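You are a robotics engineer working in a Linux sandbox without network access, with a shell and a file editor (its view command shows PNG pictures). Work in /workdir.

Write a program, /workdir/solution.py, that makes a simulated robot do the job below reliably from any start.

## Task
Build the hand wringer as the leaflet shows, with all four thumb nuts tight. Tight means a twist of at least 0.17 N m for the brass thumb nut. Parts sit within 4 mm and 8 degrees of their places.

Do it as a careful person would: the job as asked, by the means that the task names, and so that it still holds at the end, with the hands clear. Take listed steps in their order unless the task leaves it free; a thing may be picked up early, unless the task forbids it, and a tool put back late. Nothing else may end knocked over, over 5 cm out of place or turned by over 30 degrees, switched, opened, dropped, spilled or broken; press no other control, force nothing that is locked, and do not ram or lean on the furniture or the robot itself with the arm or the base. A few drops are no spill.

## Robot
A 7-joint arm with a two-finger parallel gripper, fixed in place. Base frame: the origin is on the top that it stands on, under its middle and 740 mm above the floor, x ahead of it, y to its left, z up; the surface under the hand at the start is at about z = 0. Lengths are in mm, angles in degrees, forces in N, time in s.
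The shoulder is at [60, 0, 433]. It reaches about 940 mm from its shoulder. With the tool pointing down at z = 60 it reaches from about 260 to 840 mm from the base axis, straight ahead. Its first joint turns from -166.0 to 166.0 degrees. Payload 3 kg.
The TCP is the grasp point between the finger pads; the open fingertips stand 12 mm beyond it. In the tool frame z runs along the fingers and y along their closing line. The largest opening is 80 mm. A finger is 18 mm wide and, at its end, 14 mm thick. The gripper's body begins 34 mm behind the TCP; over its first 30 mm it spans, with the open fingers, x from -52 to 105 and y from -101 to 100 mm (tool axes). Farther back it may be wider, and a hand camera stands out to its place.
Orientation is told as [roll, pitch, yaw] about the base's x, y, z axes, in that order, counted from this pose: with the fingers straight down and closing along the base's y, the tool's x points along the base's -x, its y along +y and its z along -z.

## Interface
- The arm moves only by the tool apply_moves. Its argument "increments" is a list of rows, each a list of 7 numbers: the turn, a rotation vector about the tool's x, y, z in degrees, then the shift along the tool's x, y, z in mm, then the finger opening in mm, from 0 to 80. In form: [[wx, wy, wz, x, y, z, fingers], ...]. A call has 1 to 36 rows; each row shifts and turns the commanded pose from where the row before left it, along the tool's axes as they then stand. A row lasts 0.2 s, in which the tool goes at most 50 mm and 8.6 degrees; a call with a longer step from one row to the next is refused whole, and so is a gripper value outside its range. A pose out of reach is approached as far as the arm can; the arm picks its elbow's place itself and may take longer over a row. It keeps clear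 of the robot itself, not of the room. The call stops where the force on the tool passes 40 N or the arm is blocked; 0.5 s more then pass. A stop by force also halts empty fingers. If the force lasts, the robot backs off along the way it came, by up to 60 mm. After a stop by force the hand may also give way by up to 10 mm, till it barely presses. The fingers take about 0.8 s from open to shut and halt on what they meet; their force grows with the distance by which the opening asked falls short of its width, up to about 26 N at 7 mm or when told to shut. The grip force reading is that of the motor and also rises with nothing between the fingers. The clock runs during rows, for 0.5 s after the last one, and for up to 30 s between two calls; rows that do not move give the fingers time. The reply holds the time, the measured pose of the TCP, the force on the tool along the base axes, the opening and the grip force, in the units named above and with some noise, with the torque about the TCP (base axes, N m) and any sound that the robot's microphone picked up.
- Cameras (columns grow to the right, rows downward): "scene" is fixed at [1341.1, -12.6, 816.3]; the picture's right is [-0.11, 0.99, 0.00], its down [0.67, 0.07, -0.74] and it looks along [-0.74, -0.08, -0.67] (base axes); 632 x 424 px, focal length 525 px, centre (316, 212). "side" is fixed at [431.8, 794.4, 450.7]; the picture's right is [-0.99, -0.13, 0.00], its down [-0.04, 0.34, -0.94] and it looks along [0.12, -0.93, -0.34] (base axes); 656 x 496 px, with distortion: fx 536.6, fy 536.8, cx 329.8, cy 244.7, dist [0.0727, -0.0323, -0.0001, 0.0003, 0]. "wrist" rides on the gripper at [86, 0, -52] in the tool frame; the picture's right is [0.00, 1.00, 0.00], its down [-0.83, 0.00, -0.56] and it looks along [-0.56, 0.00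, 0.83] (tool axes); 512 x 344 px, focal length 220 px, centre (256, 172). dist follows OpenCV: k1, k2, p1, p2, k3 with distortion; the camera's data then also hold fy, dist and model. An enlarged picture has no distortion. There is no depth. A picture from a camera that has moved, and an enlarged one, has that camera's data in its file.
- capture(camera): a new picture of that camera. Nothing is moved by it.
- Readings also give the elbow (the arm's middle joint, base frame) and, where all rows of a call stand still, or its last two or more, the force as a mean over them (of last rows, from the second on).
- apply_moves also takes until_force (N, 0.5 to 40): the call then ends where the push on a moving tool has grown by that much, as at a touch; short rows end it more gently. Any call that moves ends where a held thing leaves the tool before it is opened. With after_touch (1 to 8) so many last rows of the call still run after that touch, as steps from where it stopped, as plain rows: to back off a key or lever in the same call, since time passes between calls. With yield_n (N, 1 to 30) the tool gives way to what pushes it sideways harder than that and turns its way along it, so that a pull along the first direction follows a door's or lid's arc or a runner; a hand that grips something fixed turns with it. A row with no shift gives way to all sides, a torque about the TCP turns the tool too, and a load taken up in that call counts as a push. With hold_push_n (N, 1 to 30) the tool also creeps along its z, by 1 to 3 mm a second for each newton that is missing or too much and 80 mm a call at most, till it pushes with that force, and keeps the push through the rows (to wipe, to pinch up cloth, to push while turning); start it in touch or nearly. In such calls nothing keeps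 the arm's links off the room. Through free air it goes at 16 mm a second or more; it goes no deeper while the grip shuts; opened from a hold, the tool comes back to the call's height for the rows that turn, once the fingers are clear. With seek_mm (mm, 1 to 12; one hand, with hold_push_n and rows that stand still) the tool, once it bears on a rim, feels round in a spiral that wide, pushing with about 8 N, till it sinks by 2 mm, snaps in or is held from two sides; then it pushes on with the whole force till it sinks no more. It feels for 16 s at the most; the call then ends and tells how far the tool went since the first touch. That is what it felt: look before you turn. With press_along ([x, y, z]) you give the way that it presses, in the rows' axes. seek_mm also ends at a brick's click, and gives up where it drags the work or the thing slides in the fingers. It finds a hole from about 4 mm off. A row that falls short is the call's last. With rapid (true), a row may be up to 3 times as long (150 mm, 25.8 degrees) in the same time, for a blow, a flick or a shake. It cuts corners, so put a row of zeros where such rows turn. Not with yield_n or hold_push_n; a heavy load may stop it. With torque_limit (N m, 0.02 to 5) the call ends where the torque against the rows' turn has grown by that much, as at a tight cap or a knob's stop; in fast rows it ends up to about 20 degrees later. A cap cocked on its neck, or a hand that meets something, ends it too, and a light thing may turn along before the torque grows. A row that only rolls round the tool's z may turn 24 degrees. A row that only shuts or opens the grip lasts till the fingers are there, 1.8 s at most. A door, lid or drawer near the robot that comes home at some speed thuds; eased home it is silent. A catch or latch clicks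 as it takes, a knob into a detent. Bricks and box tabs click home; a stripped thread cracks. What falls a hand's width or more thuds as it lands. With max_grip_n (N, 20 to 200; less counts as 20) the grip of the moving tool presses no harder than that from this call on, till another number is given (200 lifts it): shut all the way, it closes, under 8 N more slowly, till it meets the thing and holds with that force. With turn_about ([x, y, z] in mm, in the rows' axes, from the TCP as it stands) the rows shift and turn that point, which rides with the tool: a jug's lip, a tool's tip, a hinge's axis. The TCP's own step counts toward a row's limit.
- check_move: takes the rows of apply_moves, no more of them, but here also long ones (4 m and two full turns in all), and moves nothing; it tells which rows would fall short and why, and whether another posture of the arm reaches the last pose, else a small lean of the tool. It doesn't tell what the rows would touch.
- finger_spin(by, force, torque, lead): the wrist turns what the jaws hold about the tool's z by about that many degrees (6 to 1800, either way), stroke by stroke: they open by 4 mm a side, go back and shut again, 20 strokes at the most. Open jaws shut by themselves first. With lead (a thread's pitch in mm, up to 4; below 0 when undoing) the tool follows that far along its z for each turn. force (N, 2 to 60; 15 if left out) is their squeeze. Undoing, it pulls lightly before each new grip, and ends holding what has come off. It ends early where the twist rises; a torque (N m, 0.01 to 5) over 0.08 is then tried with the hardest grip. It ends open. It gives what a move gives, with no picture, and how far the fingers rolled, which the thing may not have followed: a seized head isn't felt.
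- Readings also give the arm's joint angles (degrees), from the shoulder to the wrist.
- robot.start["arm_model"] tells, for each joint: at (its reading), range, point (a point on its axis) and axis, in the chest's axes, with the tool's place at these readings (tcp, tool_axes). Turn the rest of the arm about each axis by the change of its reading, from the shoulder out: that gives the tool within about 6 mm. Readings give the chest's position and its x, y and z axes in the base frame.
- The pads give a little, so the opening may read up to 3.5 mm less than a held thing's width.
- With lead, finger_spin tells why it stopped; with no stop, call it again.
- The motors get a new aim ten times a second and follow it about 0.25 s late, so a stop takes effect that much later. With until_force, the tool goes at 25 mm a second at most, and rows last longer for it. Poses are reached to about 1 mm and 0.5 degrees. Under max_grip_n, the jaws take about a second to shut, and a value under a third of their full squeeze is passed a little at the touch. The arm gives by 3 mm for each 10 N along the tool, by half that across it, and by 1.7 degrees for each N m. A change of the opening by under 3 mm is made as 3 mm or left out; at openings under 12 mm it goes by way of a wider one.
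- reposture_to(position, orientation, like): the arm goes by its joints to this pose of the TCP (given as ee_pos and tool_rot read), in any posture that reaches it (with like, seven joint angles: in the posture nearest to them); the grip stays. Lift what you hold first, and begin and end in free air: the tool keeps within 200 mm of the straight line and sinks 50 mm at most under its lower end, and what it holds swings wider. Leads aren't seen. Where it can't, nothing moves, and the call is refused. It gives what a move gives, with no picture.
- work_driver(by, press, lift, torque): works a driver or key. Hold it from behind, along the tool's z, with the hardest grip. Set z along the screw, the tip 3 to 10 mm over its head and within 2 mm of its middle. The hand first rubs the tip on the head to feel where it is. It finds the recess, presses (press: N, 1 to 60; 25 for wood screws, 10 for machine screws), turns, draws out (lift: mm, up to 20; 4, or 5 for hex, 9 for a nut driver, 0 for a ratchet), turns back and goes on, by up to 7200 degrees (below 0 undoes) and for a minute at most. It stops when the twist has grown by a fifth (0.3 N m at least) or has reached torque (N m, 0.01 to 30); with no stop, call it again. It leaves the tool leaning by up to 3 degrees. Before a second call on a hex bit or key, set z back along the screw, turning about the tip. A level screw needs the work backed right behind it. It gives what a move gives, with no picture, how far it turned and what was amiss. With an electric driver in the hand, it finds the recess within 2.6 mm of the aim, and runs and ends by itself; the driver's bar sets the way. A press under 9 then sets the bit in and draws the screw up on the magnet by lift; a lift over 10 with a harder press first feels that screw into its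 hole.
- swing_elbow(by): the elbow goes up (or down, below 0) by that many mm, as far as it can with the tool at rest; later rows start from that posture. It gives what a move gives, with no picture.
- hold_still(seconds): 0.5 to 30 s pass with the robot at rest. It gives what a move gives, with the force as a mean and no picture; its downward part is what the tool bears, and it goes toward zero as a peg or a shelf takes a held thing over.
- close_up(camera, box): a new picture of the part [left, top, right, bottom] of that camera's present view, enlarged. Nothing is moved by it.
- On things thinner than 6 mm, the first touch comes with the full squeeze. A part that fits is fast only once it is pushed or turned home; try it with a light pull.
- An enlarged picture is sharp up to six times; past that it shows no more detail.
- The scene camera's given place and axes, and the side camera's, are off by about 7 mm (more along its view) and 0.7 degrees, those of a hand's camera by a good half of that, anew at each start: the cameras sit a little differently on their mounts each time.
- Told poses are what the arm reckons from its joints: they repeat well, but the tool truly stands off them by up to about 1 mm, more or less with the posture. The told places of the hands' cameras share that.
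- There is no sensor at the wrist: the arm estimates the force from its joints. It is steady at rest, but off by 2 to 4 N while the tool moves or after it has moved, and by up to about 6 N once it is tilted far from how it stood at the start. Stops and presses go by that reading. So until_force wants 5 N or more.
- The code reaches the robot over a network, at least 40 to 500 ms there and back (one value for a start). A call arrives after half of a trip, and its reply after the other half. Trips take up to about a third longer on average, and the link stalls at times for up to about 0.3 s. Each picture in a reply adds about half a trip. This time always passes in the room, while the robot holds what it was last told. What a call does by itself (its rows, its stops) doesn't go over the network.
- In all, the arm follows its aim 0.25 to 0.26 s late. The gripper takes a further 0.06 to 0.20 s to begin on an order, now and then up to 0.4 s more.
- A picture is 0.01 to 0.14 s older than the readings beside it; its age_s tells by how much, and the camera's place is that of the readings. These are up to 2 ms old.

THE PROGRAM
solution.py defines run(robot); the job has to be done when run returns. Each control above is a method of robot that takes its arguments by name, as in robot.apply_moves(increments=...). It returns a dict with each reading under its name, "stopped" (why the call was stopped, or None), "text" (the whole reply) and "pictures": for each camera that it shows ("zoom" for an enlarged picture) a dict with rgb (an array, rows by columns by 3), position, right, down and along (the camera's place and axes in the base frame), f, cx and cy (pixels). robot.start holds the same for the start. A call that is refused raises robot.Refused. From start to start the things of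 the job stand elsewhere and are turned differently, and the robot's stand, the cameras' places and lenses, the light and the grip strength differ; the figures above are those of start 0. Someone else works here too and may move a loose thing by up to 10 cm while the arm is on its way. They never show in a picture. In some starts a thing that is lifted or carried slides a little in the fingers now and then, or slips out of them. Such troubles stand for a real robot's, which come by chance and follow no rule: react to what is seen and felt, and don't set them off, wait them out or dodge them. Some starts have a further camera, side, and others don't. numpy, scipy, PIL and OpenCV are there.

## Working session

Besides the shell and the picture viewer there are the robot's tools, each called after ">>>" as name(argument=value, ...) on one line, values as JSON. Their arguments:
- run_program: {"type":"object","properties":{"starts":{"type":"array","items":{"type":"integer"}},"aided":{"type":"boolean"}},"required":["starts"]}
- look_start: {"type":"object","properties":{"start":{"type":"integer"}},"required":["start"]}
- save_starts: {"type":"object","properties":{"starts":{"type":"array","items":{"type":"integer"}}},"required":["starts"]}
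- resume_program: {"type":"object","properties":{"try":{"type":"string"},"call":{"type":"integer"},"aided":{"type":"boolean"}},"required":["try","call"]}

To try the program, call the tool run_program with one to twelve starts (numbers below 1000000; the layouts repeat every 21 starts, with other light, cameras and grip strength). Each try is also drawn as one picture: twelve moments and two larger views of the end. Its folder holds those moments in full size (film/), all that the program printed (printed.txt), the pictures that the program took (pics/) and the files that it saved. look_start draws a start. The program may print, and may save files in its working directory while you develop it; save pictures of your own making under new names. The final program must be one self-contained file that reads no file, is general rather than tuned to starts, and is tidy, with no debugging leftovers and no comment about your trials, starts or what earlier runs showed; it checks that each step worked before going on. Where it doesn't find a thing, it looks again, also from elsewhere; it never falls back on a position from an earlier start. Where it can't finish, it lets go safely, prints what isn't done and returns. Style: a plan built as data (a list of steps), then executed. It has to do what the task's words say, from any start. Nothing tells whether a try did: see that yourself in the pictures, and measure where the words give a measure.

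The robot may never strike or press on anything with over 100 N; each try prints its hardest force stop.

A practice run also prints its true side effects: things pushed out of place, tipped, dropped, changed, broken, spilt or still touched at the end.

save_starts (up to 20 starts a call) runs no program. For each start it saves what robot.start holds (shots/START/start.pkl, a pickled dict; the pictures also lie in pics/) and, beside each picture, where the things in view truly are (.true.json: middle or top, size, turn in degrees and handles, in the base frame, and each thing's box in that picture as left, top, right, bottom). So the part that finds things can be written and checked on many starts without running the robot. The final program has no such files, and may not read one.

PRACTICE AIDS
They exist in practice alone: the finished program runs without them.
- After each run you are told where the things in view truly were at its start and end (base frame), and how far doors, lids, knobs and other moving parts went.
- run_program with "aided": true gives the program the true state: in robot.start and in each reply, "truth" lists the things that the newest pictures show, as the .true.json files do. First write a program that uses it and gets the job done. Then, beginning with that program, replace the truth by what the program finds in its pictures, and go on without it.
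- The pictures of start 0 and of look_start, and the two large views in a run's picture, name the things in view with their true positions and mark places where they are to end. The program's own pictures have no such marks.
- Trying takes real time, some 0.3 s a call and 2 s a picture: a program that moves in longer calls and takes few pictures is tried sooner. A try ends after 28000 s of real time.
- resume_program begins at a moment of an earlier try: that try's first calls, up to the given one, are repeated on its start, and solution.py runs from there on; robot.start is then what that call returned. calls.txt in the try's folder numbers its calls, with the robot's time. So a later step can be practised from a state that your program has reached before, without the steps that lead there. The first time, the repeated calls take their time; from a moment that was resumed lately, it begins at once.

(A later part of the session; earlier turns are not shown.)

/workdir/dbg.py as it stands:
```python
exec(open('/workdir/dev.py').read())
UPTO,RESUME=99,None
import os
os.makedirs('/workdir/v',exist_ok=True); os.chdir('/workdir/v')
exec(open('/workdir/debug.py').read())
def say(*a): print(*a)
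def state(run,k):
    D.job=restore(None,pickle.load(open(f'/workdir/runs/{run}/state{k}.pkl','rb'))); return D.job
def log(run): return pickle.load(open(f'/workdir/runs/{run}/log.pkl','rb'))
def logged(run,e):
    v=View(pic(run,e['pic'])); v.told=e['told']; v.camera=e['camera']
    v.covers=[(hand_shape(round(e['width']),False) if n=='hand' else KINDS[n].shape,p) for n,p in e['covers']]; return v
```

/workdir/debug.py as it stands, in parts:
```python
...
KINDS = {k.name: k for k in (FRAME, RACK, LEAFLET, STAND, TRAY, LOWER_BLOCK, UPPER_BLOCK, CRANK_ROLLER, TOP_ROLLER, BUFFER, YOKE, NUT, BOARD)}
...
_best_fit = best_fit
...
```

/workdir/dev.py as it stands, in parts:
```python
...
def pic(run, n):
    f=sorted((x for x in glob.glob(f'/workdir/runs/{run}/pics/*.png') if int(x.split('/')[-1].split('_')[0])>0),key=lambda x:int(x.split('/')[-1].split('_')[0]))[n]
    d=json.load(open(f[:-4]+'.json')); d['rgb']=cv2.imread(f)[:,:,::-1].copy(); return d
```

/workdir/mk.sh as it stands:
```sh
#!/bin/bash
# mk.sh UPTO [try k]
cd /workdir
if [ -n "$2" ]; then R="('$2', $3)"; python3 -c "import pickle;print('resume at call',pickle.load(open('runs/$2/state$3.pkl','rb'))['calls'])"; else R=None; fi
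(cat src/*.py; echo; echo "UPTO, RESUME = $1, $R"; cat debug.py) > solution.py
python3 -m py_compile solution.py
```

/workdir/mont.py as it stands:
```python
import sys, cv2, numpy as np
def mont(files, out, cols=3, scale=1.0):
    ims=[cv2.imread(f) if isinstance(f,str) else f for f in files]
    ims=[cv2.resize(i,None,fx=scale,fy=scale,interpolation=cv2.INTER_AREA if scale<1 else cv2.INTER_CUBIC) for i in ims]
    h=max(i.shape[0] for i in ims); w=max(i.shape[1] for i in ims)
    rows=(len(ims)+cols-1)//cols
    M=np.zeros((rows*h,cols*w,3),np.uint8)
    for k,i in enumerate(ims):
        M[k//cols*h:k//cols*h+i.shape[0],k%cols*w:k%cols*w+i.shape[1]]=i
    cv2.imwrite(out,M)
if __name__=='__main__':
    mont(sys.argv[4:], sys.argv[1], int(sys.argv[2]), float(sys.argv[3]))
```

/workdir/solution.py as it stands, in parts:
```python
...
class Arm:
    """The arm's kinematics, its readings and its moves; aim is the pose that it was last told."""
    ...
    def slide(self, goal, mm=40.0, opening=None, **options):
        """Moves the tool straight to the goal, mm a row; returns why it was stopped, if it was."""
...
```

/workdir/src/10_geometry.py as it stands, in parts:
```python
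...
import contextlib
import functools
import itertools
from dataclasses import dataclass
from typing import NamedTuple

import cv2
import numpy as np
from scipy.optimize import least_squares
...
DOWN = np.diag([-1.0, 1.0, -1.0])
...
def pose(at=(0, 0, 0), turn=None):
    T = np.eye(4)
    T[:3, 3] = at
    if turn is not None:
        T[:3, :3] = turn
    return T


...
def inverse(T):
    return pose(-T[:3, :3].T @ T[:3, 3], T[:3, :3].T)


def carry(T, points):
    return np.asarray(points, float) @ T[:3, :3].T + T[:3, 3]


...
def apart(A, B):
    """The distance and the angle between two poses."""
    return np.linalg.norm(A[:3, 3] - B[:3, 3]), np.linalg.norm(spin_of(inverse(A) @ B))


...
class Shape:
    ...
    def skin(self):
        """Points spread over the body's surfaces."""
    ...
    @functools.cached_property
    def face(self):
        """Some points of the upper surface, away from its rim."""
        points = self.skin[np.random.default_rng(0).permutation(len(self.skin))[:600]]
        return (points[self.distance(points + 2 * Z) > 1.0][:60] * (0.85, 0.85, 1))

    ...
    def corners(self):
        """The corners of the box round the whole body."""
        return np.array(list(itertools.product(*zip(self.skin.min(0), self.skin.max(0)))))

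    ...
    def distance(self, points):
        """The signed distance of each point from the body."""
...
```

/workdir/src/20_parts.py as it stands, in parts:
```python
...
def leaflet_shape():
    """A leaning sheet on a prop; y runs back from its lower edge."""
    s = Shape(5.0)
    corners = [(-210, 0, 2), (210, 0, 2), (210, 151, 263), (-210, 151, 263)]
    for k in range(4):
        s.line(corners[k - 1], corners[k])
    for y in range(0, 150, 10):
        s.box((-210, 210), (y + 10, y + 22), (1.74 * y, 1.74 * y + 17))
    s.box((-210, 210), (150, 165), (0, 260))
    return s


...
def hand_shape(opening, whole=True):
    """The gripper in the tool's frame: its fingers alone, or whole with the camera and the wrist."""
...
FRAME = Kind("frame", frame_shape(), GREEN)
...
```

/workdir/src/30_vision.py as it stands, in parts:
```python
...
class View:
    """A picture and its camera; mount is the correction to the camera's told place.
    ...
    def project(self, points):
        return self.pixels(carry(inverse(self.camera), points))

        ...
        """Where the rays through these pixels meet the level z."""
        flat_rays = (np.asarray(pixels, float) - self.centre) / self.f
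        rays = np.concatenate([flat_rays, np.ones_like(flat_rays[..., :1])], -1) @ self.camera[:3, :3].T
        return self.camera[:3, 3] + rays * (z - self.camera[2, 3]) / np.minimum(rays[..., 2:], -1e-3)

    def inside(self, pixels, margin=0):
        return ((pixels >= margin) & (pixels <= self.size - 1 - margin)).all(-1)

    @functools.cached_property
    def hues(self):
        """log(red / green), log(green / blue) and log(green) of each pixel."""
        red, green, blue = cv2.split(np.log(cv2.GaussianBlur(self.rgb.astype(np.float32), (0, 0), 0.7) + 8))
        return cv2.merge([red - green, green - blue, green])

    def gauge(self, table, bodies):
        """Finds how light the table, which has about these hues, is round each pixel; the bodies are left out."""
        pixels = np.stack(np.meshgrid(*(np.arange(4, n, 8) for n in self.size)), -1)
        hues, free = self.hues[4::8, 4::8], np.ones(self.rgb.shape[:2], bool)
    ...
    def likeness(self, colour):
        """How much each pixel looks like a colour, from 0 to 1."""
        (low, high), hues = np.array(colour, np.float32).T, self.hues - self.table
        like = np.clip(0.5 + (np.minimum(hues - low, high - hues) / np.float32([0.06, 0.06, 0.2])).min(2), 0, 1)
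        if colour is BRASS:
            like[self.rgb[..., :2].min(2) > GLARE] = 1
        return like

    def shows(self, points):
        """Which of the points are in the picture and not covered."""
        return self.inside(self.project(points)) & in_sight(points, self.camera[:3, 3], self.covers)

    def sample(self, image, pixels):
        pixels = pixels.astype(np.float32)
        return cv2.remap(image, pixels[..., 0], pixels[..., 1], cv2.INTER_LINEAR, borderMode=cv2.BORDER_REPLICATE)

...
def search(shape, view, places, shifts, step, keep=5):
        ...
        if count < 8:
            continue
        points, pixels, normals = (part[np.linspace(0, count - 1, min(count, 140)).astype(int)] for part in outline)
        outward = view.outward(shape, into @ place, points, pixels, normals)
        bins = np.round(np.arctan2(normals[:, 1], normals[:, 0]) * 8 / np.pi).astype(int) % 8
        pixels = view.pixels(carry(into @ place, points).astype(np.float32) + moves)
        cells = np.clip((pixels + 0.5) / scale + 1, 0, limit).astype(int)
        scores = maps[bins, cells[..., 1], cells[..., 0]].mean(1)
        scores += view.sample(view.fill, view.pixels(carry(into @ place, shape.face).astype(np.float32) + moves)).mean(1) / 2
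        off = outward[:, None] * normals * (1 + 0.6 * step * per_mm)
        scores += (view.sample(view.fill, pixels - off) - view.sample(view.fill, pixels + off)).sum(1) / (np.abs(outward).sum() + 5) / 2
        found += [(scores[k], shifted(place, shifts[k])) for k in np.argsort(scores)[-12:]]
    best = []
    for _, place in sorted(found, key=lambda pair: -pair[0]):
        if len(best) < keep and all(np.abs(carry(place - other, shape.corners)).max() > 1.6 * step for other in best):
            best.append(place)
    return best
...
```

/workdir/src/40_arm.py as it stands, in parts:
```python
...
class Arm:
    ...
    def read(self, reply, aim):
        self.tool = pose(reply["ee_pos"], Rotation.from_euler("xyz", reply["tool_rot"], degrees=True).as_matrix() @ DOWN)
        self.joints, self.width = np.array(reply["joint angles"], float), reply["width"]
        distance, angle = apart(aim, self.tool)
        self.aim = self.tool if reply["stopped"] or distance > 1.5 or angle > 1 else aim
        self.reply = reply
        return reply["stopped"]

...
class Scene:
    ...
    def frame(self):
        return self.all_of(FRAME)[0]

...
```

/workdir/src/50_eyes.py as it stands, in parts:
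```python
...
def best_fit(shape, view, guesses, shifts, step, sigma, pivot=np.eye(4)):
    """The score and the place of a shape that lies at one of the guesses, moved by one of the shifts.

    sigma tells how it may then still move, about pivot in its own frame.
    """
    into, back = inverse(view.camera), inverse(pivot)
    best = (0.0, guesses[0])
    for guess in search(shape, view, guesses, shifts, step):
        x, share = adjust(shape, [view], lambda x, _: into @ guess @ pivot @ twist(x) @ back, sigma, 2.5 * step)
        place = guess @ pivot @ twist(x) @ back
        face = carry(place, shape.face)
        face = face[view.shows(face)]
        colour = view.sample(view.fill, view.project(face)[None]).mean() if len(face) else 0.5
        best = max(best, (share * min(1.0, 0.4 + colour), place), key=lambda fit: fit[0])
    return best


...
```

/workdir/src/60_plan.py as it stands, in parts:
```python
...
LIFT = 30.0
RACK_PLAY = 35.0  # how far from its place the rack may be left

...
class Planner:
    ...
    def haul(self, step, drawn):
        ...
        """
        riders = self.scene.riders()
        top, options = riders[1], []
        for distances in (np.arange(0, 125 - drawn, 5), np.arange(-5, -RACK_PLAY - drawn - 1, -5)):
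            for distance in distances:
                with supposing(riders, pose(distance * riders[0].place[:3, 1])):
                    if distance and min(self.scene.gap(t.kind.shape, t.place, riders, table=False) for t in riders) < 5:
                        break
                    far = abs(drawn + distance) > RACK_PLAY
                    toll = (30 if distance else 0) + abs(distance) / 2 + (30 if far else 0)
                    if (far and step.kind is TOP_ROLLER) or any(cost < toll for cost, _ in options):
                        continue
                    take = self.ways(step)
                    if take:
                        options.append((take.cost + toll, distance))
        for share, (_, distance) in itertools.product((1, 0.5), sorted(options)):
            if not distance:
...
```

```bash
cd /workdir && grep -v "apply_moves\|^ " runs/019_start0/trace.txt | cut -c1-170; python3 mont.py v/m.png 3 0.8 $(ls runs/019_start0/fits/* | tail -6)
```

```text
[194] STEP 4 top roller at (0, 0)
[196]    reposture_to 0  t310 [ 655.1 -377.8  162. ] [-0.1  0.1 66.7] F [ 1.7  0.4 -0.6] w 47.7   
[198] fit 0 top roller pic 0 score 0.80 at [ 664.21 -353.36   40.05] yaw 66.7 d [0.82 1.16 0.05] [-0.    0.    0.01] 0.2s
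[207]    reposture_to 0  t329 [ 704.8 -370.9  162.2] [-0.1  0.1 66.7] F [ 0.8 -1.1  0.1] w 47.6   
[209] fit 1 top roller pic 1 score 0.85 at [ 705.34 -372.     40.36] yaw 66.7 d [-0.84 -0.81  0.36] [ 0.   -0.04  0.05] 0.2s
[218]    reposture_to 0  t346 [ 724.9 -339.6  153.3] [-0.3 24.9 66.7] F [ 0.7 -1.   2. ] w 47.7   
[220] fit 2 top roller pic 2 score 0.84 at [ 711.14 -375.31   39.82] yaw 66.7 d [-0.74 -1.14 -0.18] [-0.   -0.01 -0.07] 0.2s
[226]    reposture_to 0  t362 [ 520.6 -198.7  215.2] [  0.1  25.3 -44.2] F [ 1.9 -1.3 -3.7] w 35.8   
[229] fit 3 top roller pic 3 score 0.72 at [ 529.85 -206.41  183.21] yaw -44.3 d [ 0.68 -0.02 -0.26] [-0.02 -0.25 -0.1 ] 0.0s
[229] fit 4 top roller pic 3 score 0.71 at [ 529.87 -206.42  183.19] yaw -44.3 d [ 0.7  -0.02 -0.28] [ 0.   -0.24 -0.1 ] 0.1s
[229] fit 5 frame pic 3 score 0.62 at [ 530.   -207.19    0.78] yaw 135.7 d [-0.31 -0.03  0.78] [-0.01 -0.   -0.02] 0.3s
[233] fit 6 top roller pic 4 score 0.76 at [ 529.76 -205.96  147.17] yaw -44.3 d [ 0.1  -0.02 -0.05] [-0.01  0.15 -0.04] 0.0s
[233] fit 7 top roller pic 4 score 0.76 at [ 529.76 -205.96  146.98] yaw -44.3 d [ 0.1  -0.01 -0.24] [-0.    0.31 -0.03] 0.1s
[233] fit 8 frame pic 4 score 0.69 at [ 529.93 -206.93   -0.23] yaw 135.7 d [ 0.24 -0.14 -0.23] [-0.06  0.01  0.03] 0.2s
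[240]    reposture_to 0  t383 [ 527.  -195.2  298.6] [  0.   19.8 -53.9] F [ 0.7 -0.1  0. ] w 40.7   
[242] fit 9 top roller pic 5 score 0.77 at [ 529.74 -207.     82.64] yaw -44.4 d [-0.07 -0.11  0.88] [ 0.    0.92 -0.14] 0.1s
[242] STEP 5 upper block at (-112, 0)
[244]    reposture_to 0  t388 [424.2  22.8 214.6] [-0.1  0.1 46.1] F [ 1.2 -0.9 -0.4] w 30.7   
[247] fit 10 upper block pic 6 score 0.69 at [424.84  22.96  -0.15] yaw -44.1 d [ 0.02  0.71 -0.15] [ 0.19  0.05 -0.03] 0.2s
[253]    reposture_to 0  t405 [ 609.7 -285.1  214.9] [-0.1  0.  45.6] F [0.8 0.8 0.6] w 22.0   
[256] fit 11 upper block pic 7 score 0.72 at [ 610.59 -285.29  165.08] yaw -44.6 d [-0.05  0.11 -0.52] [ 0.22  0.04 -0.17] 0.1s
[256] fit 12 upper block pic 7 score 0.72 at [ 610.82 -285.02  164.86] yaw -44.6 d [-0.08  0.46 -0.73] [ 0.41  0.05 -0.15] 0.2s
[256] fit 13 frame pic 7 score 0.34 at [ 530.01 -205.71   -0.14] yaw 135.6 d [ 0.79 -0.92 -0.14] [-0.07 -0.04 -0.1 ] 0.4s
[257]    reposture_to 0  t411 [ 511.4 -233.8  371.7] [ 0.  19.7 66.2] F [ 1.  -0.9 -0.1] w 22.0   
[259] fit 14 frame pic 8 score 0.72 at [ 529.39 -206.6    -0.09] yaw 135.5 d [0.61 0.14 0.14] [ 0.08 -0.04 -0.22] 1.1s
[259] SETBACK the frame is no longer where it stood
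[259] Traceback (most recent call last):
<run_path>.Setback: the frame is no longer where it stood
```

View /workdir/v/m.png

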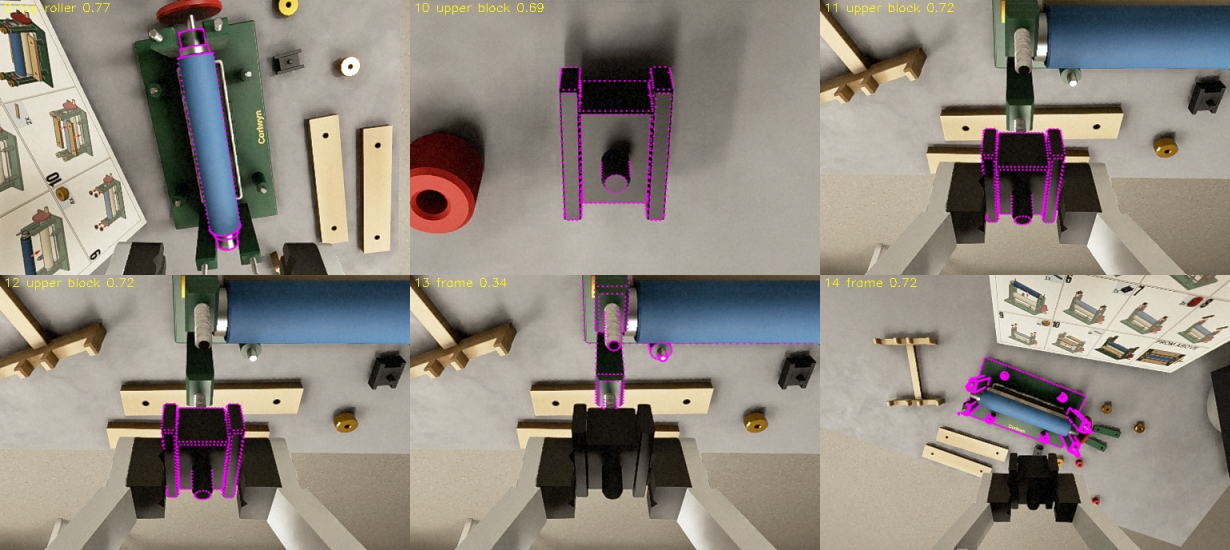

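```bash
cd /workdir && export OMP_NUM_THREADS=1 OPENBLAS_NUM_THREADS=1 && python3 - <<'EOF'
p='src/10_geometry.py'; s=open(p).read()
old=s[s.index("    def face(self):"):s.index("    @functools.cached_property\n    def corners")]
new='''    def core(self):
        """Points inside the body."""
        points = np.random.default_rng(0).uniform(self.corners[0], self.corners[-1], (6000, 3))
        return points[self.distance(points) < -1][:400]

'''
s=s.replace(old,new); open(p,'w').write(s)
p='src/30_vision.py'; s=open(p).read()
s=s.replace("shape.face)","shape.core[:60])"); open(p,'w').write(s)
p='src/50_eyes.py'; s=open(p).read()
s=s.replace('''        face = carry(place, shape.face)
        face = face[view.shows(face)]
        colour = view.sample(view.fill, view.project(face)[None]).mean() if len(face) else 0.5
''','''        core = carry(place, shape.core)
        core = core[view.shows(core)]
        colour = view.sample(view.fill, view.project(core)[None]).mean() if len(core) else 0.5
'''); open(p,'w').write(s)
p='src/60_plan.py'; s=open(p).read()
s=s.replace("far = abs(drawn + distance) > RACK_PLAY","far = abs(drawn + distance) > RACK_PLAY - (4 if distance else 0)").replace("RACK_PLAY = 35.0","RACK_PLAY = 38.0")
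open(p,'w').write(s)
EOF
cat t1.py; cat > e8.py <<'EOF'
exec(open('/workdir/dbg.py').read())
run=sys.argv[1]; L=log(run)
for e in L:
    if len(sys.argv)>2 and e['n'] not in eval(sys.argv[2]): continue
    v=logged(run,e); k=KINDS[e['name']]
    v.gauge(e['table'],[(k.shape,e['guess'])]+v.covers[1:]); v.fill=v.likeness(k.colour)
    g,a,kw=e['args']; s,p=_best_fit(k.shape,v,g,*a,**kw)
    print(e['n'],e['name'],'%.2f -> %.2f'%(e['score'],s),np.round(apart(p,e['place']),2))
EOF
python3 e8.py 019_start0
```

```text
from dev import *
from tr import load
leaf=pickle.load(open('leaf.pkl','rb'))
bf=best_fit; sc=[]
def best_fit(*a,**k):
    r=bf(*a,**k); sc.append(round(float(r[0]),2)); return r
import dev; dev.best_fit=best_fit
for s in eval(sys.argv[1]):
    d,th=load(s); t0=time.time(); sc.clear(); r=overview(d['pictures']['scene']); tf=[t for t in th if t['name']=='wringer frame'][0]; Ft=flat(*tf['centre'][:2],0,tf['yaw'])
    if r[1] is None: print(s,sc,None); continue
    e=inverse(Ft)@r[0]; rel=inverse(r[0])@r[1]; old=inverse(Ft)@leaf[s]
    print(s,sc,e[:2,3].round(),round(yaw_of(e),1),'leaf',rel[:2,3].round(),round(yaw_of(rel),1),'vs old',(rel-old)[:2,3].round(),'%.1fs'%(time.time()-t0))
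0 top roller 0.80 -> 0.14 [7.32 2.2 ]
1 top roller 0.85 -> 0.50 [2.77 0.14]
2 top roller 0.84 -> 0.33 [4.5  2.29]
3 top roller 0.72 -> 0.13 [1.24 0.58]
4 top roller 0.71 -> 0.18 [3.19 0.87]
5 frame 0.62 -> 0.06 [6.38 0.02]
6 top roller 0.76 -> 0.71 [0.06 0.11]
7 top roller 0.76 -> 0.71 [0.21 0.24]
8 frame 0.69 -> 0.20 [3.49 0.07]
9 top roller 0.77 -> 0.08 [3.13 1.24]
10 upper block 0.69 -> 0.23 [5.4  9.28]
11 upper block 0.72 -> 0.00 [0.53 0.28]
12 upper block 0.72 -> 0.02 [5.99 7.22]
13 frame 0.34 -> 0.07 [6.15 0.31]
14 frame 0.72 -> 0.33 [130.81  42.19]
```

```bash
cd /workdir && ls runs/019_start0/pics | tr '\n' ' '; cat tr.py
```

```text
233_zoom.json 233_zoom.png 237_zoom.json 237_zoom.png 249_zoom.json 249_zoom.png 261_zoom.json 261_zoom.png 271_zoom.json 271_zoom.png 275_zoom.json 275_zoom.png 285_zoom.json 285_zoom.png 290_zoom.json 290_zoom.png 300_zoom.json 300_zoom.png 303_wrist.json 303_wrist.png import pickle, json, numpy as np
def load(s):
    d=pickle.load(open(f'/workdir/shots/{s}/start.pkl','rb'))
    th={}
    for c in d['pictures']:
        for t in json.load(open(f'/workdir/shots/{s}/pics/000_{c}.true.json'))['things']:
            th[(t['name'],tuple(t['centre']))]=t
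    return d, list(th.values())
```

```bash
cd /workdir && export OMP_NUM_THREADS=1 OPENBLAS_NUM_THREADS=1 && python3 - <<'EOF'
p='dbg.py'; s=open(p).read()
s=s.replace("v=View(pic(run,e['pic']));","v=View(pic(run,e['pic']+offset(run)));")
s+='''
import functools
@functools.cache
def offset(run):
    e=next(e for e in log(run) if e['pic'] is not None)
    return next(o for o in range(4) if np.allclose(pic(run,e['pic']+o)['position'],e['told'][:3,3],atol=0.02))
'''
open(p,'w').write(s)
EOF
python3 e8.py 019_start0; python3 e8.py 015_start0 | tail -32; python3 t1.py "[s for s in range(41) if s!=20]" | cut -c1-120
```

```text
0 top roller 0.80 -> 0.80 [0.03 0.  ]
1 top roller 0.85 -> 0.85 [0. 0.]
2 top roller 0.84 -> 0.84 [0. 0.]
3 top roller 0.72 -> 0.72 [0. 0.]
4 top roller 0.71 -> 0.71 [0. 0.]
5 frame 0.62 -> 0.62 [0. 0.]
6 top roller 0.76 -> 0.76 [0. 0.]
7 top roller 0.76 -> 0.76 [0.02 0.02]
8 frame 0.69 -> 0.69 [0.12 0.02]
9 top roller 0.77 -> 0.77 [0.16 0.11]
10 upper block 0.69 -> 0.78 [0. 0.]
11 upper block 0.72 -> 0.78 [0.03 0.01]
12 upper block 0.72 -> 0.78 [0.01 0.02]
13 frame 0.34 -> 0.85 [0. 0.]
14 frame 0.72 -> 0.72 [0. 0.]
0 [0.71, 0.87] [ 3. -7.] -0.5 leaf [ 95. 160.] 10.6 vs old [-0. -0.] 2.2s
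1 [0.77, 0.85] [ 8. 15.] 0.0 leaf [  1. 189.] 5.0 vs old [-9.  4.] 2.3s
2 [0.76, 0.91] [ -4. -11.] 0.2 leaf [ 22. 206.] -12.7 vs old [1. 1.] 2.2s
3 [0.81, 0.86] [0. 8.] -0.8 leaf [-97. 178.] 3.6 vs old [-0. -0.] 2.2s
4 [0.78, 0.72] [-2.  1.] 0.6 leaf [164. 149.] -8.5 vs old [-0.  1.] 2.2s
5 [0.7, 0.91] [-6. -3.] 0.0 leaf [ 87. 204.] 5.3 vs old [ 0. -0.] 2.2s
6 [0.75, 0.7] [-6.  4.] -0.3 leaf [ 83. 215.] -1.3 vs old [-1.  1.] 2.2s
7 [0.74, 0.87] [-16.  -8.] 0.6 leaf [200. 120.] -7.7 vs old [4. 2.] 2.3s
8 [0.79, 0.73] [ 7. -1.] -0.2 leaf [172. 159.] 11.3 vs old [-1.  1.] 2.4s
9 [0.73, 0.91] [-2. -7.] -0.9 leaf [-57. 195.] -2.4 vs old [0. 0.] 2.3s
10 [0.73, 0.74] [10.  8.] -0.2 leaf [104. 145.] -21.7 vs old [ 1. -0.] 2.1s
11 [0.72, 0.64] [ 3. -3.] -0.2 leaf [104. 181.] 14.4 vs old [7. 4.] 2.3s
12 [0.77, 0.59] None
13 [0.72, 0.9] [18.  7.] -0.8 leaf [-36. 165.] 4.6 vs old [0. 0.] 2.4s
14 [0.72, 0.88] [8. 4.] -1.4 leaf [133. 165.] 14.5 vs old [-2. -3.] 2.3s
15 [0.77, 0.89] [  9. -11.] -1.3 leaf [ 53. 165.] -14.1 vs old [-0.  2.] 2.2s
16 [0.79, 0.84] [-5. -3.] -0.3 leaf [169. 124.] -7.0 vs old [ 1. -0.] 2.1s
17 [0.77, 0.9] [-7.  5.] 0.9 leaf [166. 170.] 17.1 vs old [2. 4.] 2.5s
18 [0.78, 0.78] [-9. 16.] 0.5 leaf [ 70. 151.] -9.4 vs old [-0.  0.] 2.5s
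19 [0.74, 0.84] [16. -3.] -0.9 leaf [ 31. 170.] -1.4 vs old [-3.  2.] 2.6s
21 [0.81, 0.74] [-2. -6.] -0.1 leaf [ 97. 155.] 11.5 vs old [-0.  0.] 2.7s
22 [0.76, 0.82] [-3. 14.] -0.3 leaf [  1. 189.] 5.0 vs old [-1.  0.] 2.6s
23 [0.74, 0.91] [-21. -13.] 0.3 leaf [ 28. 208.] -12.7 vs old [1. 1.] 2.6s
24 [0.77, 0.81] [ 5. 11.] -1.6 leaf [-105.  181.] 4.0 vs old [-0.  0.] 2.6s
25 [0.76, 0.75] [-2.  1.] -0.2 leaf [163. 147.] -8.8 vs old [ 0. -0.] 2.7s
26 [0.71, 0.91] [-20.   2.] -0.0 leaf [ 85. 203.] 5.4 vs old [-1. -0.] 2.6s
27 [0.69, 0.91] [-4.  8.] 0.6 leaf [ 87. 219.] -1.5 vs old [1. 1.] 2.6s
28 [0.76, 0.9] [-13.  -9.] 0.3 leaf [194. 117.] -7.9 vs old [ 0. -0.] 2.6s
29 [0.78, 0.82] [-22.  -2.] 0.5 leaf [189. 146.] 10.9 vs old [ 2. -1.] 2.7s
30 [0.79, 0.77] [  1. -12.] -0.4 leaf [-62. 195.] -2.2 vs old [-1.  2.] 2.6s
31 [0.73, 0.9] [ 6. -7.] -0.5 leaf [106. 147.] -20.0 vs old [-1.  1.] 2.6s
32 [0.7, 0.73] [-13.  -1.] 0.3 leaf [109. 183.] 14.4 vs old [-0. -1.] 2.6s
33 [0.69, 0.9] [15. 23.] -0.1 leaf [ 38. 173.] 21.4 vs old [ 6. -9.] 2.6s
34 [0.76, 0.9] [-2.  8.] 0.5 leaf [-36. 163.] 4.7 vs old [1. 1.] 2.5s
35 [0.68, 0.91] [21. 19.] 0.0 leaf [140. 168.] 13.6 vs old [-1. -1.] 2.6s
36 [0.79, 0.91] [8. 8.] 0.1 leaf [ 57. 157.] -15.1 vs old [ 0. -0.] 2.6s
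37 [0.76, 0.86] [-16.   4.] 0.7 leaf [173. 120.] -7.1 vs old [-1.  1.] 2.7s
38 [0.75, 0.62] [ 4. -0.] -0.1 leaf [155. 165.] 16.8 vs old [-2.  1.] 2.7s
39 [0.69, 0.9] [-2.  3.] -0.5 leaf [ 67. 152.] -10.2 vs old [0. 0.] 2.7s
40 [0.71, 0.91] [19. -5.] -1.3 leaf [ 31. 170.] -1.7 vs old [-1.  1.] 2.6sTraceback (most recent call last):
  File "/workdir/e8.py", line 5, in <module>
    v=logged(run,e); k=KINDS[e['name']]
  File "<string>", line 11, in logged
TypeError: unsupported operand type(s) for +: 'NoneType' and 'int'
```

```bash
cd /workdir && sed -i 's/s.box((-210, 210), (150, 165), (0, 260))/s.box((-210, 210), (163, 165), (0, 260))/' src/20_parts.py && ./mk.sh 12 019_start0 5
```

```text
resume at call 242
```

>>> resume_program(try="019_start0", call=242, aided=true)

```text
start 0: the program ran to its end; ended at 448 s after 36 calls; force stops 0; side effects: wr frame is still touched; picture: runs/020_start0/film.png
truly, at the start (base frame, mm): wringer frame middle [528.0, -207.0, 75.0], turned 136.0 degrees; drip tray middle [248.0, 60.0, 7.0], turned -115.0 degrees; crank roller middle [790.0, -441.0, 40.0], turned -113.0 degrees; top roller middle [735.0, -387.0, 40.0], turned -113.0 degrees; lower block middle [543.0, 64.0, 7.0], turned 124.0 degrees; upper block middle [551.0, -76.0, 11.0], turned 141.0 degrees; rubber buffer middle [460.0, 1.0, 8.0], turned 165.0 degrees; cheek yoke middle [404.0, -39.0, 5.0], turned -140.0 degrees; feed board middle [765.0, -137.0, 5.0], turned 134.0 degrees; lower block middle [498.0, 98.0, 7.0], turned 161.0 degrees; upper block middle [423.0, 21.0, 11.0], turned 136.0 degrees; rubber buffer middle [457.0, 137.0, 8.0], turned 136.0 degrees; cheek yoke middle [362.0, -58.0, 5.0], turned -129.0 degrees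; feed board middle [702.0, -166.0, 5.0], turned 137.0 degrees; brass thumb nut middle [345.0, -117.0, 7.0], turned 149.0 degrees; brass thumb nut middle [283.0, -34.0, 7.0], turned 125.0 degrees
truly, at the end (base frame, mm): wringer frame middle [528.0, -207.0, 75.0], turned 136.0 degrees; drip tray middle [528.0, -207.0, 17.0], turned 136.0 degrees; crank roller middle [507.0, -187.0, 46.0], turned 136.0 degrees; top roller middle [528.0, -207.0, 82.0], turned 136.0 degrees; lower block middle [608.0, -286.0, 27.0], turned 136.0 degrees; upper block middle [551.0, -76.0, 11.0], turned 141.0 degrees; rubber buffer middle [460.0, 1.0, 8.0], turned 165.0 degrees; cheek yoke middle [404.0, -39.0, 5.0], turned -140.0 degrees; feed board middle [765.0, -137.0, 5.0], turned 134.0 degrees; upper block middle [608.0, -286.0, 105.0], turned 135.0 degrees; rubber buffer middle [457.0, 137.0, 8.0], turned 136.0 degrees; cheek yoke middle [362.0, -58.0, 5.0], turned -129.0 degrees; feed board middle [702.0, -166.0, 5.0], turned 137.0 degrees; brass thumb nut middle [345.0, -117.0, 7.0], turned 149.0 degrees; brass thumb nut middle [283.0, -34.0, 7.0], turned 125.0 degrees; brass thumb nut middle [509.0, -27.0, 7.0], turned 173.0 degrees
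^^^
  File "solution.py", line 1600, in grasp
    self.reach_for(take)
    ~~~~~~~~~~~~~~^^^^^^
  File "solution.py", line 1596, in reach_for
    raise Setback(f"something is in the way of the jaws at the {thing.kind.name}")
<run_path>.Setback: something is in the way of the jaws at the upper block

calls 278 real 56
```

```bash
cd /workdir && grep -v "^ " runs/020_start0/trace.txt | cut -c1-170 | tail -32; python3 mont.py v/m.png 3 0.8 $(ls runs/020_start0/fits/* | tail -5) $(ls runs/020_start0/film/* | tail -1)
```

```text
[252]    apply_moves 12  t402 [462.9  25.  214.4] [-0.1  0.  46. ] F [ 0.6 -1.  -0.5] w 22.0   
[253]    reposture_to 0  t405 [ 610.1 -284.4  214.6] [-0.2  0.  45.7] F [0.2 0.2 0.9] w 22.0   
[254]    apply_moves 3  t406 [ 610.2 -284.7  183.4] [-0.2  0.  45.7] F [ 0.3 -0.2  0.3] w 22.0   
[256] fit 1 upper block pic 1 score 0.78 at [ 610.8  -284.69  165.18] yaw -44.4 d [-0.06  0.36 -0.28] [ 0.08  0.09 -0.13] 0.1s
[256] fit 2 upper block pic 1 score 0.78 at [ 610.93 -284.51  165.04] yaw -44.4 d [-0.09  0.59 -0.42] [ 0.15  0.13 -0.11] 0.2s
[256] fit 3 frame pic 1 score 0.86 at [ 529.98 -206.02    0.03] yaw 135.7 d [ 0.6  -0.68  0.03] [-0.03 -0.   -0.02] 0.3s
[257]    apply_moves 1  t410 [ 610.3 -284.4  180.1] [-0.2  0.  45.7] F [ 0.2 -0.7  0.7] w 22.0   
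[258]    apply_moves 6 10.0 t412 [ 610.2 -284.3  150.4] [-0.2  0.  45.7] F [ 1.9 -0.2 -0.2] w 22.0   
[260] fit 4 upper block pic 2 score 0.73 at [ 610.68 -284.48  132.03] yaw -44.5 d [-0.    0.1  -0.09] [ 0.03 -0.02 -0.07] 0.1s
[260] fit 5 upper block pic 2 score 0.73 at [ 610.7  -284.46  132.01] yaw -44.5 d [-0.01  0.13 -0.11] [ 0.04 -0.02 -0.06] 0.3s
[260] fit 6 frame pic 2 score 0.87 at [ 530.14 -205.85   -0.34] yaw 135.7 d [ 0.01 -0.24 -0.34] [-0.07 -0.05 -0.04] 0.2s
[261]    apply_moves 1  t415 [ 610.1 -285.3  145.9] [-0.1  0.  45.7] F [ 1.7 -0.3 -0.1] w 22.0   
[262]    apply_moves 9 12 t417 [ 610.2 -284.6  136.7] [-0.2  0.  45.7] F [ 0.9 -0.6 -0.7] w 22.0   
[263]    apply_moves 6 12 t419 [ 609.9 -284.5  113.2] [-0.2  0.  45.7] F [ 1.  -0.8  0.4] w 22.0   
[264]    apply_moves 1  t421 [ 609.9 -284.5  113.3] [-0.2  0.  45.7] F [ 1.  -0.8  0.5] w 28.1   
[265]    apply_moves 4 15 t422 [ 609.9 -284.6  133.5] [-0.2  0.  45.7] F [ 1.7  0.1 -0.5] w 28.1   
[266]    apply_moves 5  t424 [ 609.9 -284.7  200.1] [-0.2  0.  45.7] F [ 1.6 -0.9 -0.2] w 28.1   
[267]    reposture_to 0  t427 [ 569.9 -268.5  214.6] [ -0.2  35.1 152.8] F [-0.3 -0.3 -0.2] w 28.1   
[268]    apply_moves 4  t429 [ 570.1 -268.5  168.4] [ -0.2  35.1 152.6] F [-0.2 -1.5  1.1] w 28.1   
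[270] fit 7 upper block pic 3 score 0.83 at [ 609.53 -285.04   94.36] yaw -44.4 d [ 0.05 -1.03  0.79] [ 0.22 -0.28 -0.03] 0.2s
[270] STEP 6 upper block at (112, 0)
[271]    apply_moves 1  t432 [ 570.  -268.4  168.5] [ -0.2  35.1 152.6] F [-0.1 -1.5  1.2] w 35.0   
[272]    reposture_to 0  t439 [542.2 -87.2 215. ] [   0.    15.2 -129. ] F [ 0.9 -0.2  0.6] w 35.0   
[273]    apply_moves 11  t442 [542.1 -87.1  83.4] [   0.    15.3 -128.9] F [ 1.3 -0.1 -0.4] w 35.0   
[275] fit 8 upper block pic 4 score 0.73 at [552.18 -74.29  -0.45] yaw -39.3 d [-0.28 -0.37 -0.45] [-0.06 -0.   -0.33] 0.2s
[276]    apply_moves 3  t445 [546.  -82.3  57.8] [   0.2   14.9 -129.3] F [1.5 0.2 0.4] w 35.0   
[277]    apply_moves 8 10.0 t447 [552.1 -76.1  26. ] [   0.3   14.7 -129.5] F [ 0.8 -0.8  1.1] w 35.0 stopped in row 8: the force on the tool changed by as much as was as
[278]    apply_moves 2 10.0 t448 [551.3 -75.5  25.6] [   0.    14.8 -129.1] F [0.6 0.  0.4] w 35.0 stopped in row 2: the force on the tool changed by as much as was asked
[278] SETBACK something is in the way of the jaws at the upper block
[278] Traceback (most recent call last):
<run_path>.Setback: something is in the way of the jaws at the upper block
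```

View /workdir/v/m.png

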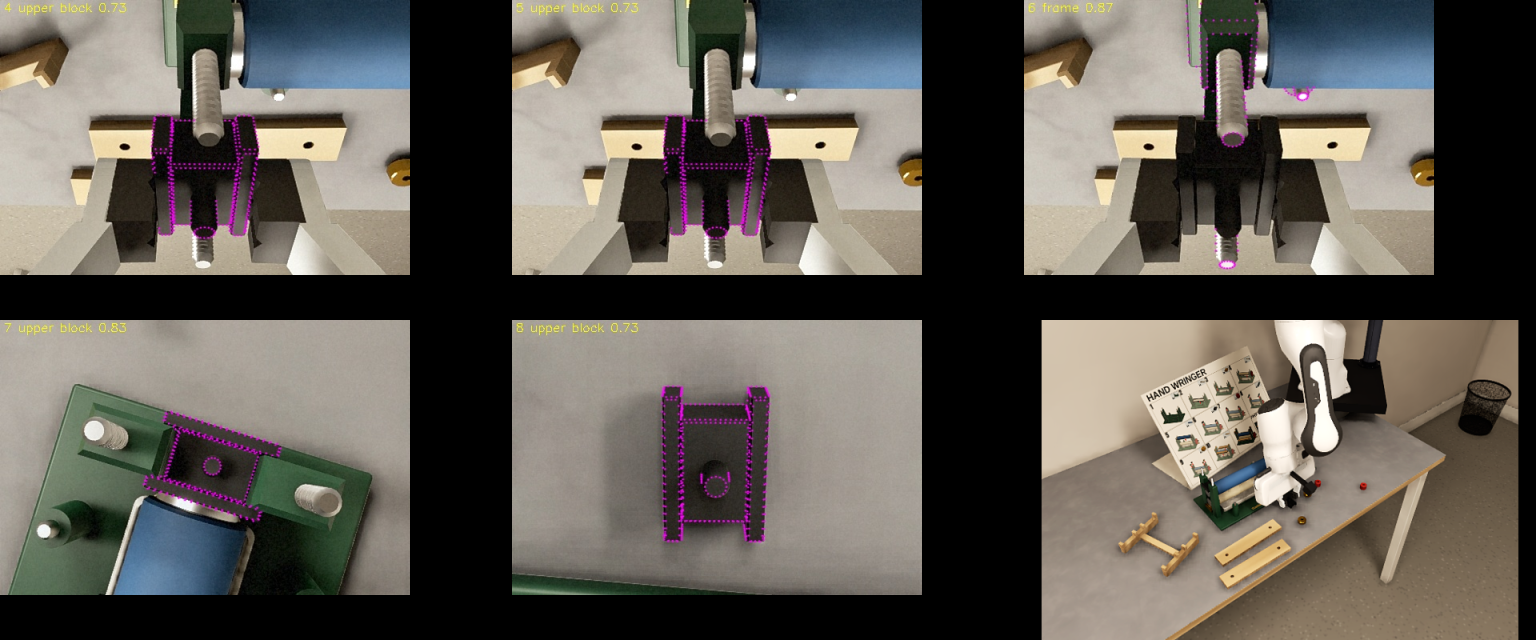

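```bash
cd /workdir && export OMP_NUM_THREADS=1 OPENBLAS_NUM_THREADS=1 && cat > e7.py <<'EOF'
exec(open('/workdir/dbg.py').read())
job=state('020_start0',6); sc=job.scene
tool=pose([551.7,-75.8,25.8],Rotation.from_euler('xyz',[0.1,14.8,-129.3],degrees=True).as_matrix()@DOWN)
F=sc.frame.place; print(carry(inverse(F),tool[:3,3]), (inverse(F)@tool)[:3,:3])
h=hand_shape(35)
P=carry(inverse(tool)@F,FRAME.shape.skin); d=h.distance(P)
for i in np.argsort(d)[:300:15]: print('%.1f'%d[i],P[i],FRAME.shape.skin[i])
EOF
python3 e7.py; grep -A1 "stopped in row" runs/020_start0/trace.txt | cut -c1-300; python3 - <<'EOF'
import cv2
im=cv2.imread('/workdir/runs/020_start0/film.png'); print(im.shape); cv2.imwrite('/workdir/v/m.png',cv2.resize(im[600:],None,fx=1.2,fy=1.2))
EOF
```

```text
[  75.5  -108.11   25.94] [[ 0.09 -1.    0.02]
 [-0.96 -0.09 -0.25]
 [ 0.25  0.   -0.97]]
7.0 [ -44.47  -35.64 -111.1 ] [105. -34. 122.]
10.3 [ -44.    -41.22 -110.99] [110.6 -34.  122. ]
11.5 [ -45.6   -41.34 -140.36] [110. -25. 150.]
12.1 [ -46.05  -41.64 -128.31] [110.5  -27.6  138.23]
12.6 [ -45.23  -43.25 -137.17] [112. -26. 147.]
13.2 [ -48.68  -40.37 -129.  ] [109.   -25.   138.23]
13.7 [ -47.26  -42.7  -138.73] [111.25 -23.7  148.  ]
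14.1 [-49.65 -35.69 -91.41] [105.   -34.   101.64]
14.4 [-44.02   4.09 -41.61] [ 66.85 -55.52  55.  ]
14.7 [-47.21 -44.04 -97.8 ] [113.4  -34.   108.42]
15.1 [-45.25  -1.78 -40.91] [ 72.6 -54.   54. ]
15.7 [ -44.78  -48.04 -112.35] [117.3 -32.3 123.1]
16.1 [-54.73 -36.22 -96.25] [105.   -27.83 105.03]
16.6 [ -48.46  -45.67 -111.14] [114.65 -29.27 121.  ]
17.2 [-42.58   1.89 -38.82] [ 69.22 -57.41  52.67]
17.9 [-50.27 -38.48 -88.07] [107.8  -34.    98.24]
18.3 [-46.73 -49.62 -97.69] [119.   -34.   108.42]
18.8 [ -54.36  -42.12 -117.02] [110.5 -22.4 125.2]
19.3 [-43.58  -1.13 -36.68] [ 72.18 -56.74  50.33]
19.8 [ -48.84  -49.88 -101.76] [119.   -30.91 111.82]
[277]    apply_moves 8 10.0 t447 [552.1 -76.1  26. ] [   0.3   14.7 -129.5] F [ 0.8 -0.8  1.1] w 35.0 stopped in row 8: the force on the tool changed by as much as was asked; the commanded pose now lies on the row's line, as far along as the tool got  
[278]    apply_moves 2 10.0 t448 [551.3 -75.5  25.6] [   0.    14.8 -129.1] F [0.6 0.  0.4] w 35.0 stopped in row 2: the force on the tool changed by as much as was asked; the commanded pose now lies on the row's line, as far along as the tool got  
[278] SETBACK something is in the way of the jaws at the upper block
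(1000, 1280, 3)
```

View /workdir/v/m.png

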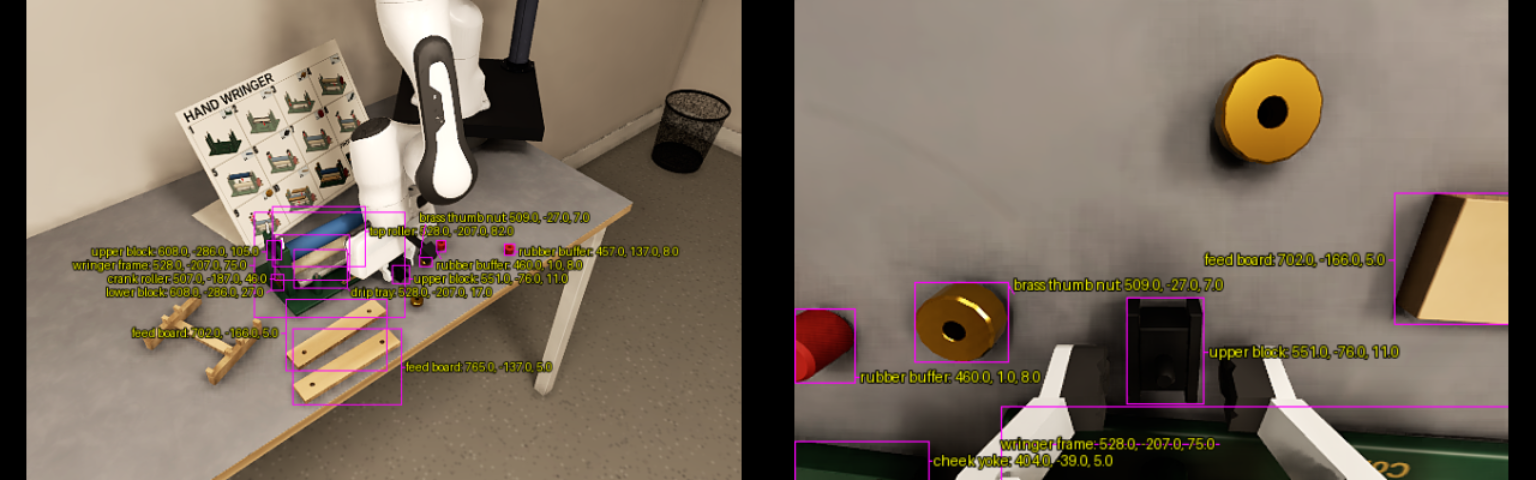

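```bash
cd /workdir && cat > tmp_run.py <<'EOF'

def run(robot):
    a=Arm.__new__(Arm); a.robot=robot; a.opening=35.0; a.read(robot.start,np.eye(4))
    T=a.tool@pose((0,0,-6))
    for k in (0,5,7.5,10,12.5):
        s=a.slide(T@pose((0,0,k)),3); a.read(robot.hold_still(seconds=1.5),a.aim)
        R=a.tool[:3,:3].T
        print(np.round(a.tool[:3,3],1),np.round(R@a.reply['wrist_force'],1),np.round(R@a.reply['wrist_torque'],2),s and s[:30])
        if s: break
EOF
cat src/*.py tmp_run.py > solution.py
```

```text
(no output)
```

>>> resume_program(try="020_start0", call=278, aided=true)

```text
start 0: the program ran to its end; ended at 464 s after 10 calls; force stops 0; side effects: wr frame is still touched; picture: runs/021_start0/film.png
truly, at the start (base frame, mm): wringer frame middle [528.0, -207.0, 75.0], turned 136.0 degrees; drip tray middle [248.0, 60.0, 7.0], turned -115.0 degrees; crank roller middle [790.0, -441.0, 40.0], turned -113.0 degrees; top roller middle [735.0, -387.0, 40.0], turned -113.0 degrees; lower block middle [543.0, 64.0, 7.0], turned 124.0 degrees; upper block middle [551.0, -76.0, 11.0], turned 141.0 degrees; rubber buffer middle [460.0, 1.0, 8.0], turned 165.0 degrees; cheek yoke middle [404.0, -39.0, 5.0], turned -140.0 degrees; feed board middle [765.0, -137.0, 5.0], turned 134.0 degrees; lower block middle [498.0, 98.0, 7.0], turned 161.0 degrees; upper block middle [423.0, 21.0, 11.0], turned 136.0 degrees; rubber buffer middle [457.0, 137.0, 8.0], turned 136.0 degrees; cheek yoke middle [362.0, -58.0, 5.0], turned -129.0 degrees; feed board middle [702.0, -166.0, 5.0], turned 137.0 degrees; brass thumb nut middle [345.0, -117.0, 7.0], turned 149.0 degrees; brass thumb nut middle [283.0, -34.0, 7.0], turned 125.0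 degrees
truly, at the end (base frame, mm): wringer frame middle [528.0, -207.0, 75.0], turned 136.0 degrees; drip tray middle [528.0, -207.0, 17.0], turned 135.0 degrees; crank roller middle [507.0, -187.0, 46.0], turned 136.0 degrees; top roller middle [528.0, -207.0, 82.0], turned 136.0 degrees; lower block middle [608.0, -286.0, 27.0], turned 136.0 degrees; upper block middle [551.0, -76.0, 11.0], turned 141.0 degrees; rubber buffer middle [460.0, 1.0, 8.0], turned 165.0 degrees; cheek yoke middle [404.0, -39.0, 5.0], turned -140.0 degrees; feed board middle [765.0, -137.0, 5.0], turned 134.0 degrees; upper block middle [608.0, -286.0, 105.0], turned 135.0 degrees; rubber buffer middle [457.0, 137.0, 8.0], turned 136.0 degrees; cheek yoke middle [362.0, -58.0, 5.0], turned -129.0 degrees; feed board middle [702.0, -166.0, 5.0], turned 137.0 degrees; brass thumb nut middle [345.0, -117.0, 7.0], turned 149.0 degrees; brass thumb nut middle [283.0, -34.0, 7.0], turned 125.0 degrees; brass thumb nut middle [509.0, -27.0, 7.0], turned 173.0 degrees
[550.1 -76.6  31.3] [0.7 0.1 1. ] [-0.16 -0.17  0.2 ] None
[551.1 -75.9  27. ] [1.  0.1 0.2] [-0.05 -0.16  0.1 ] None
[551.2 -75.7  25.6] [-0.1  0.7 -3.5] [-0.02 -0.25  0.09] None
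[551.5 -76.3  25.1] [ -1.8  -1.3 -12.8] [-0.09 -0.62  0.19] None
[551.9 -76.7  24.9] [ -5.3  -6.2 -29. ] [-0.27 -1.14  0.38] None
```

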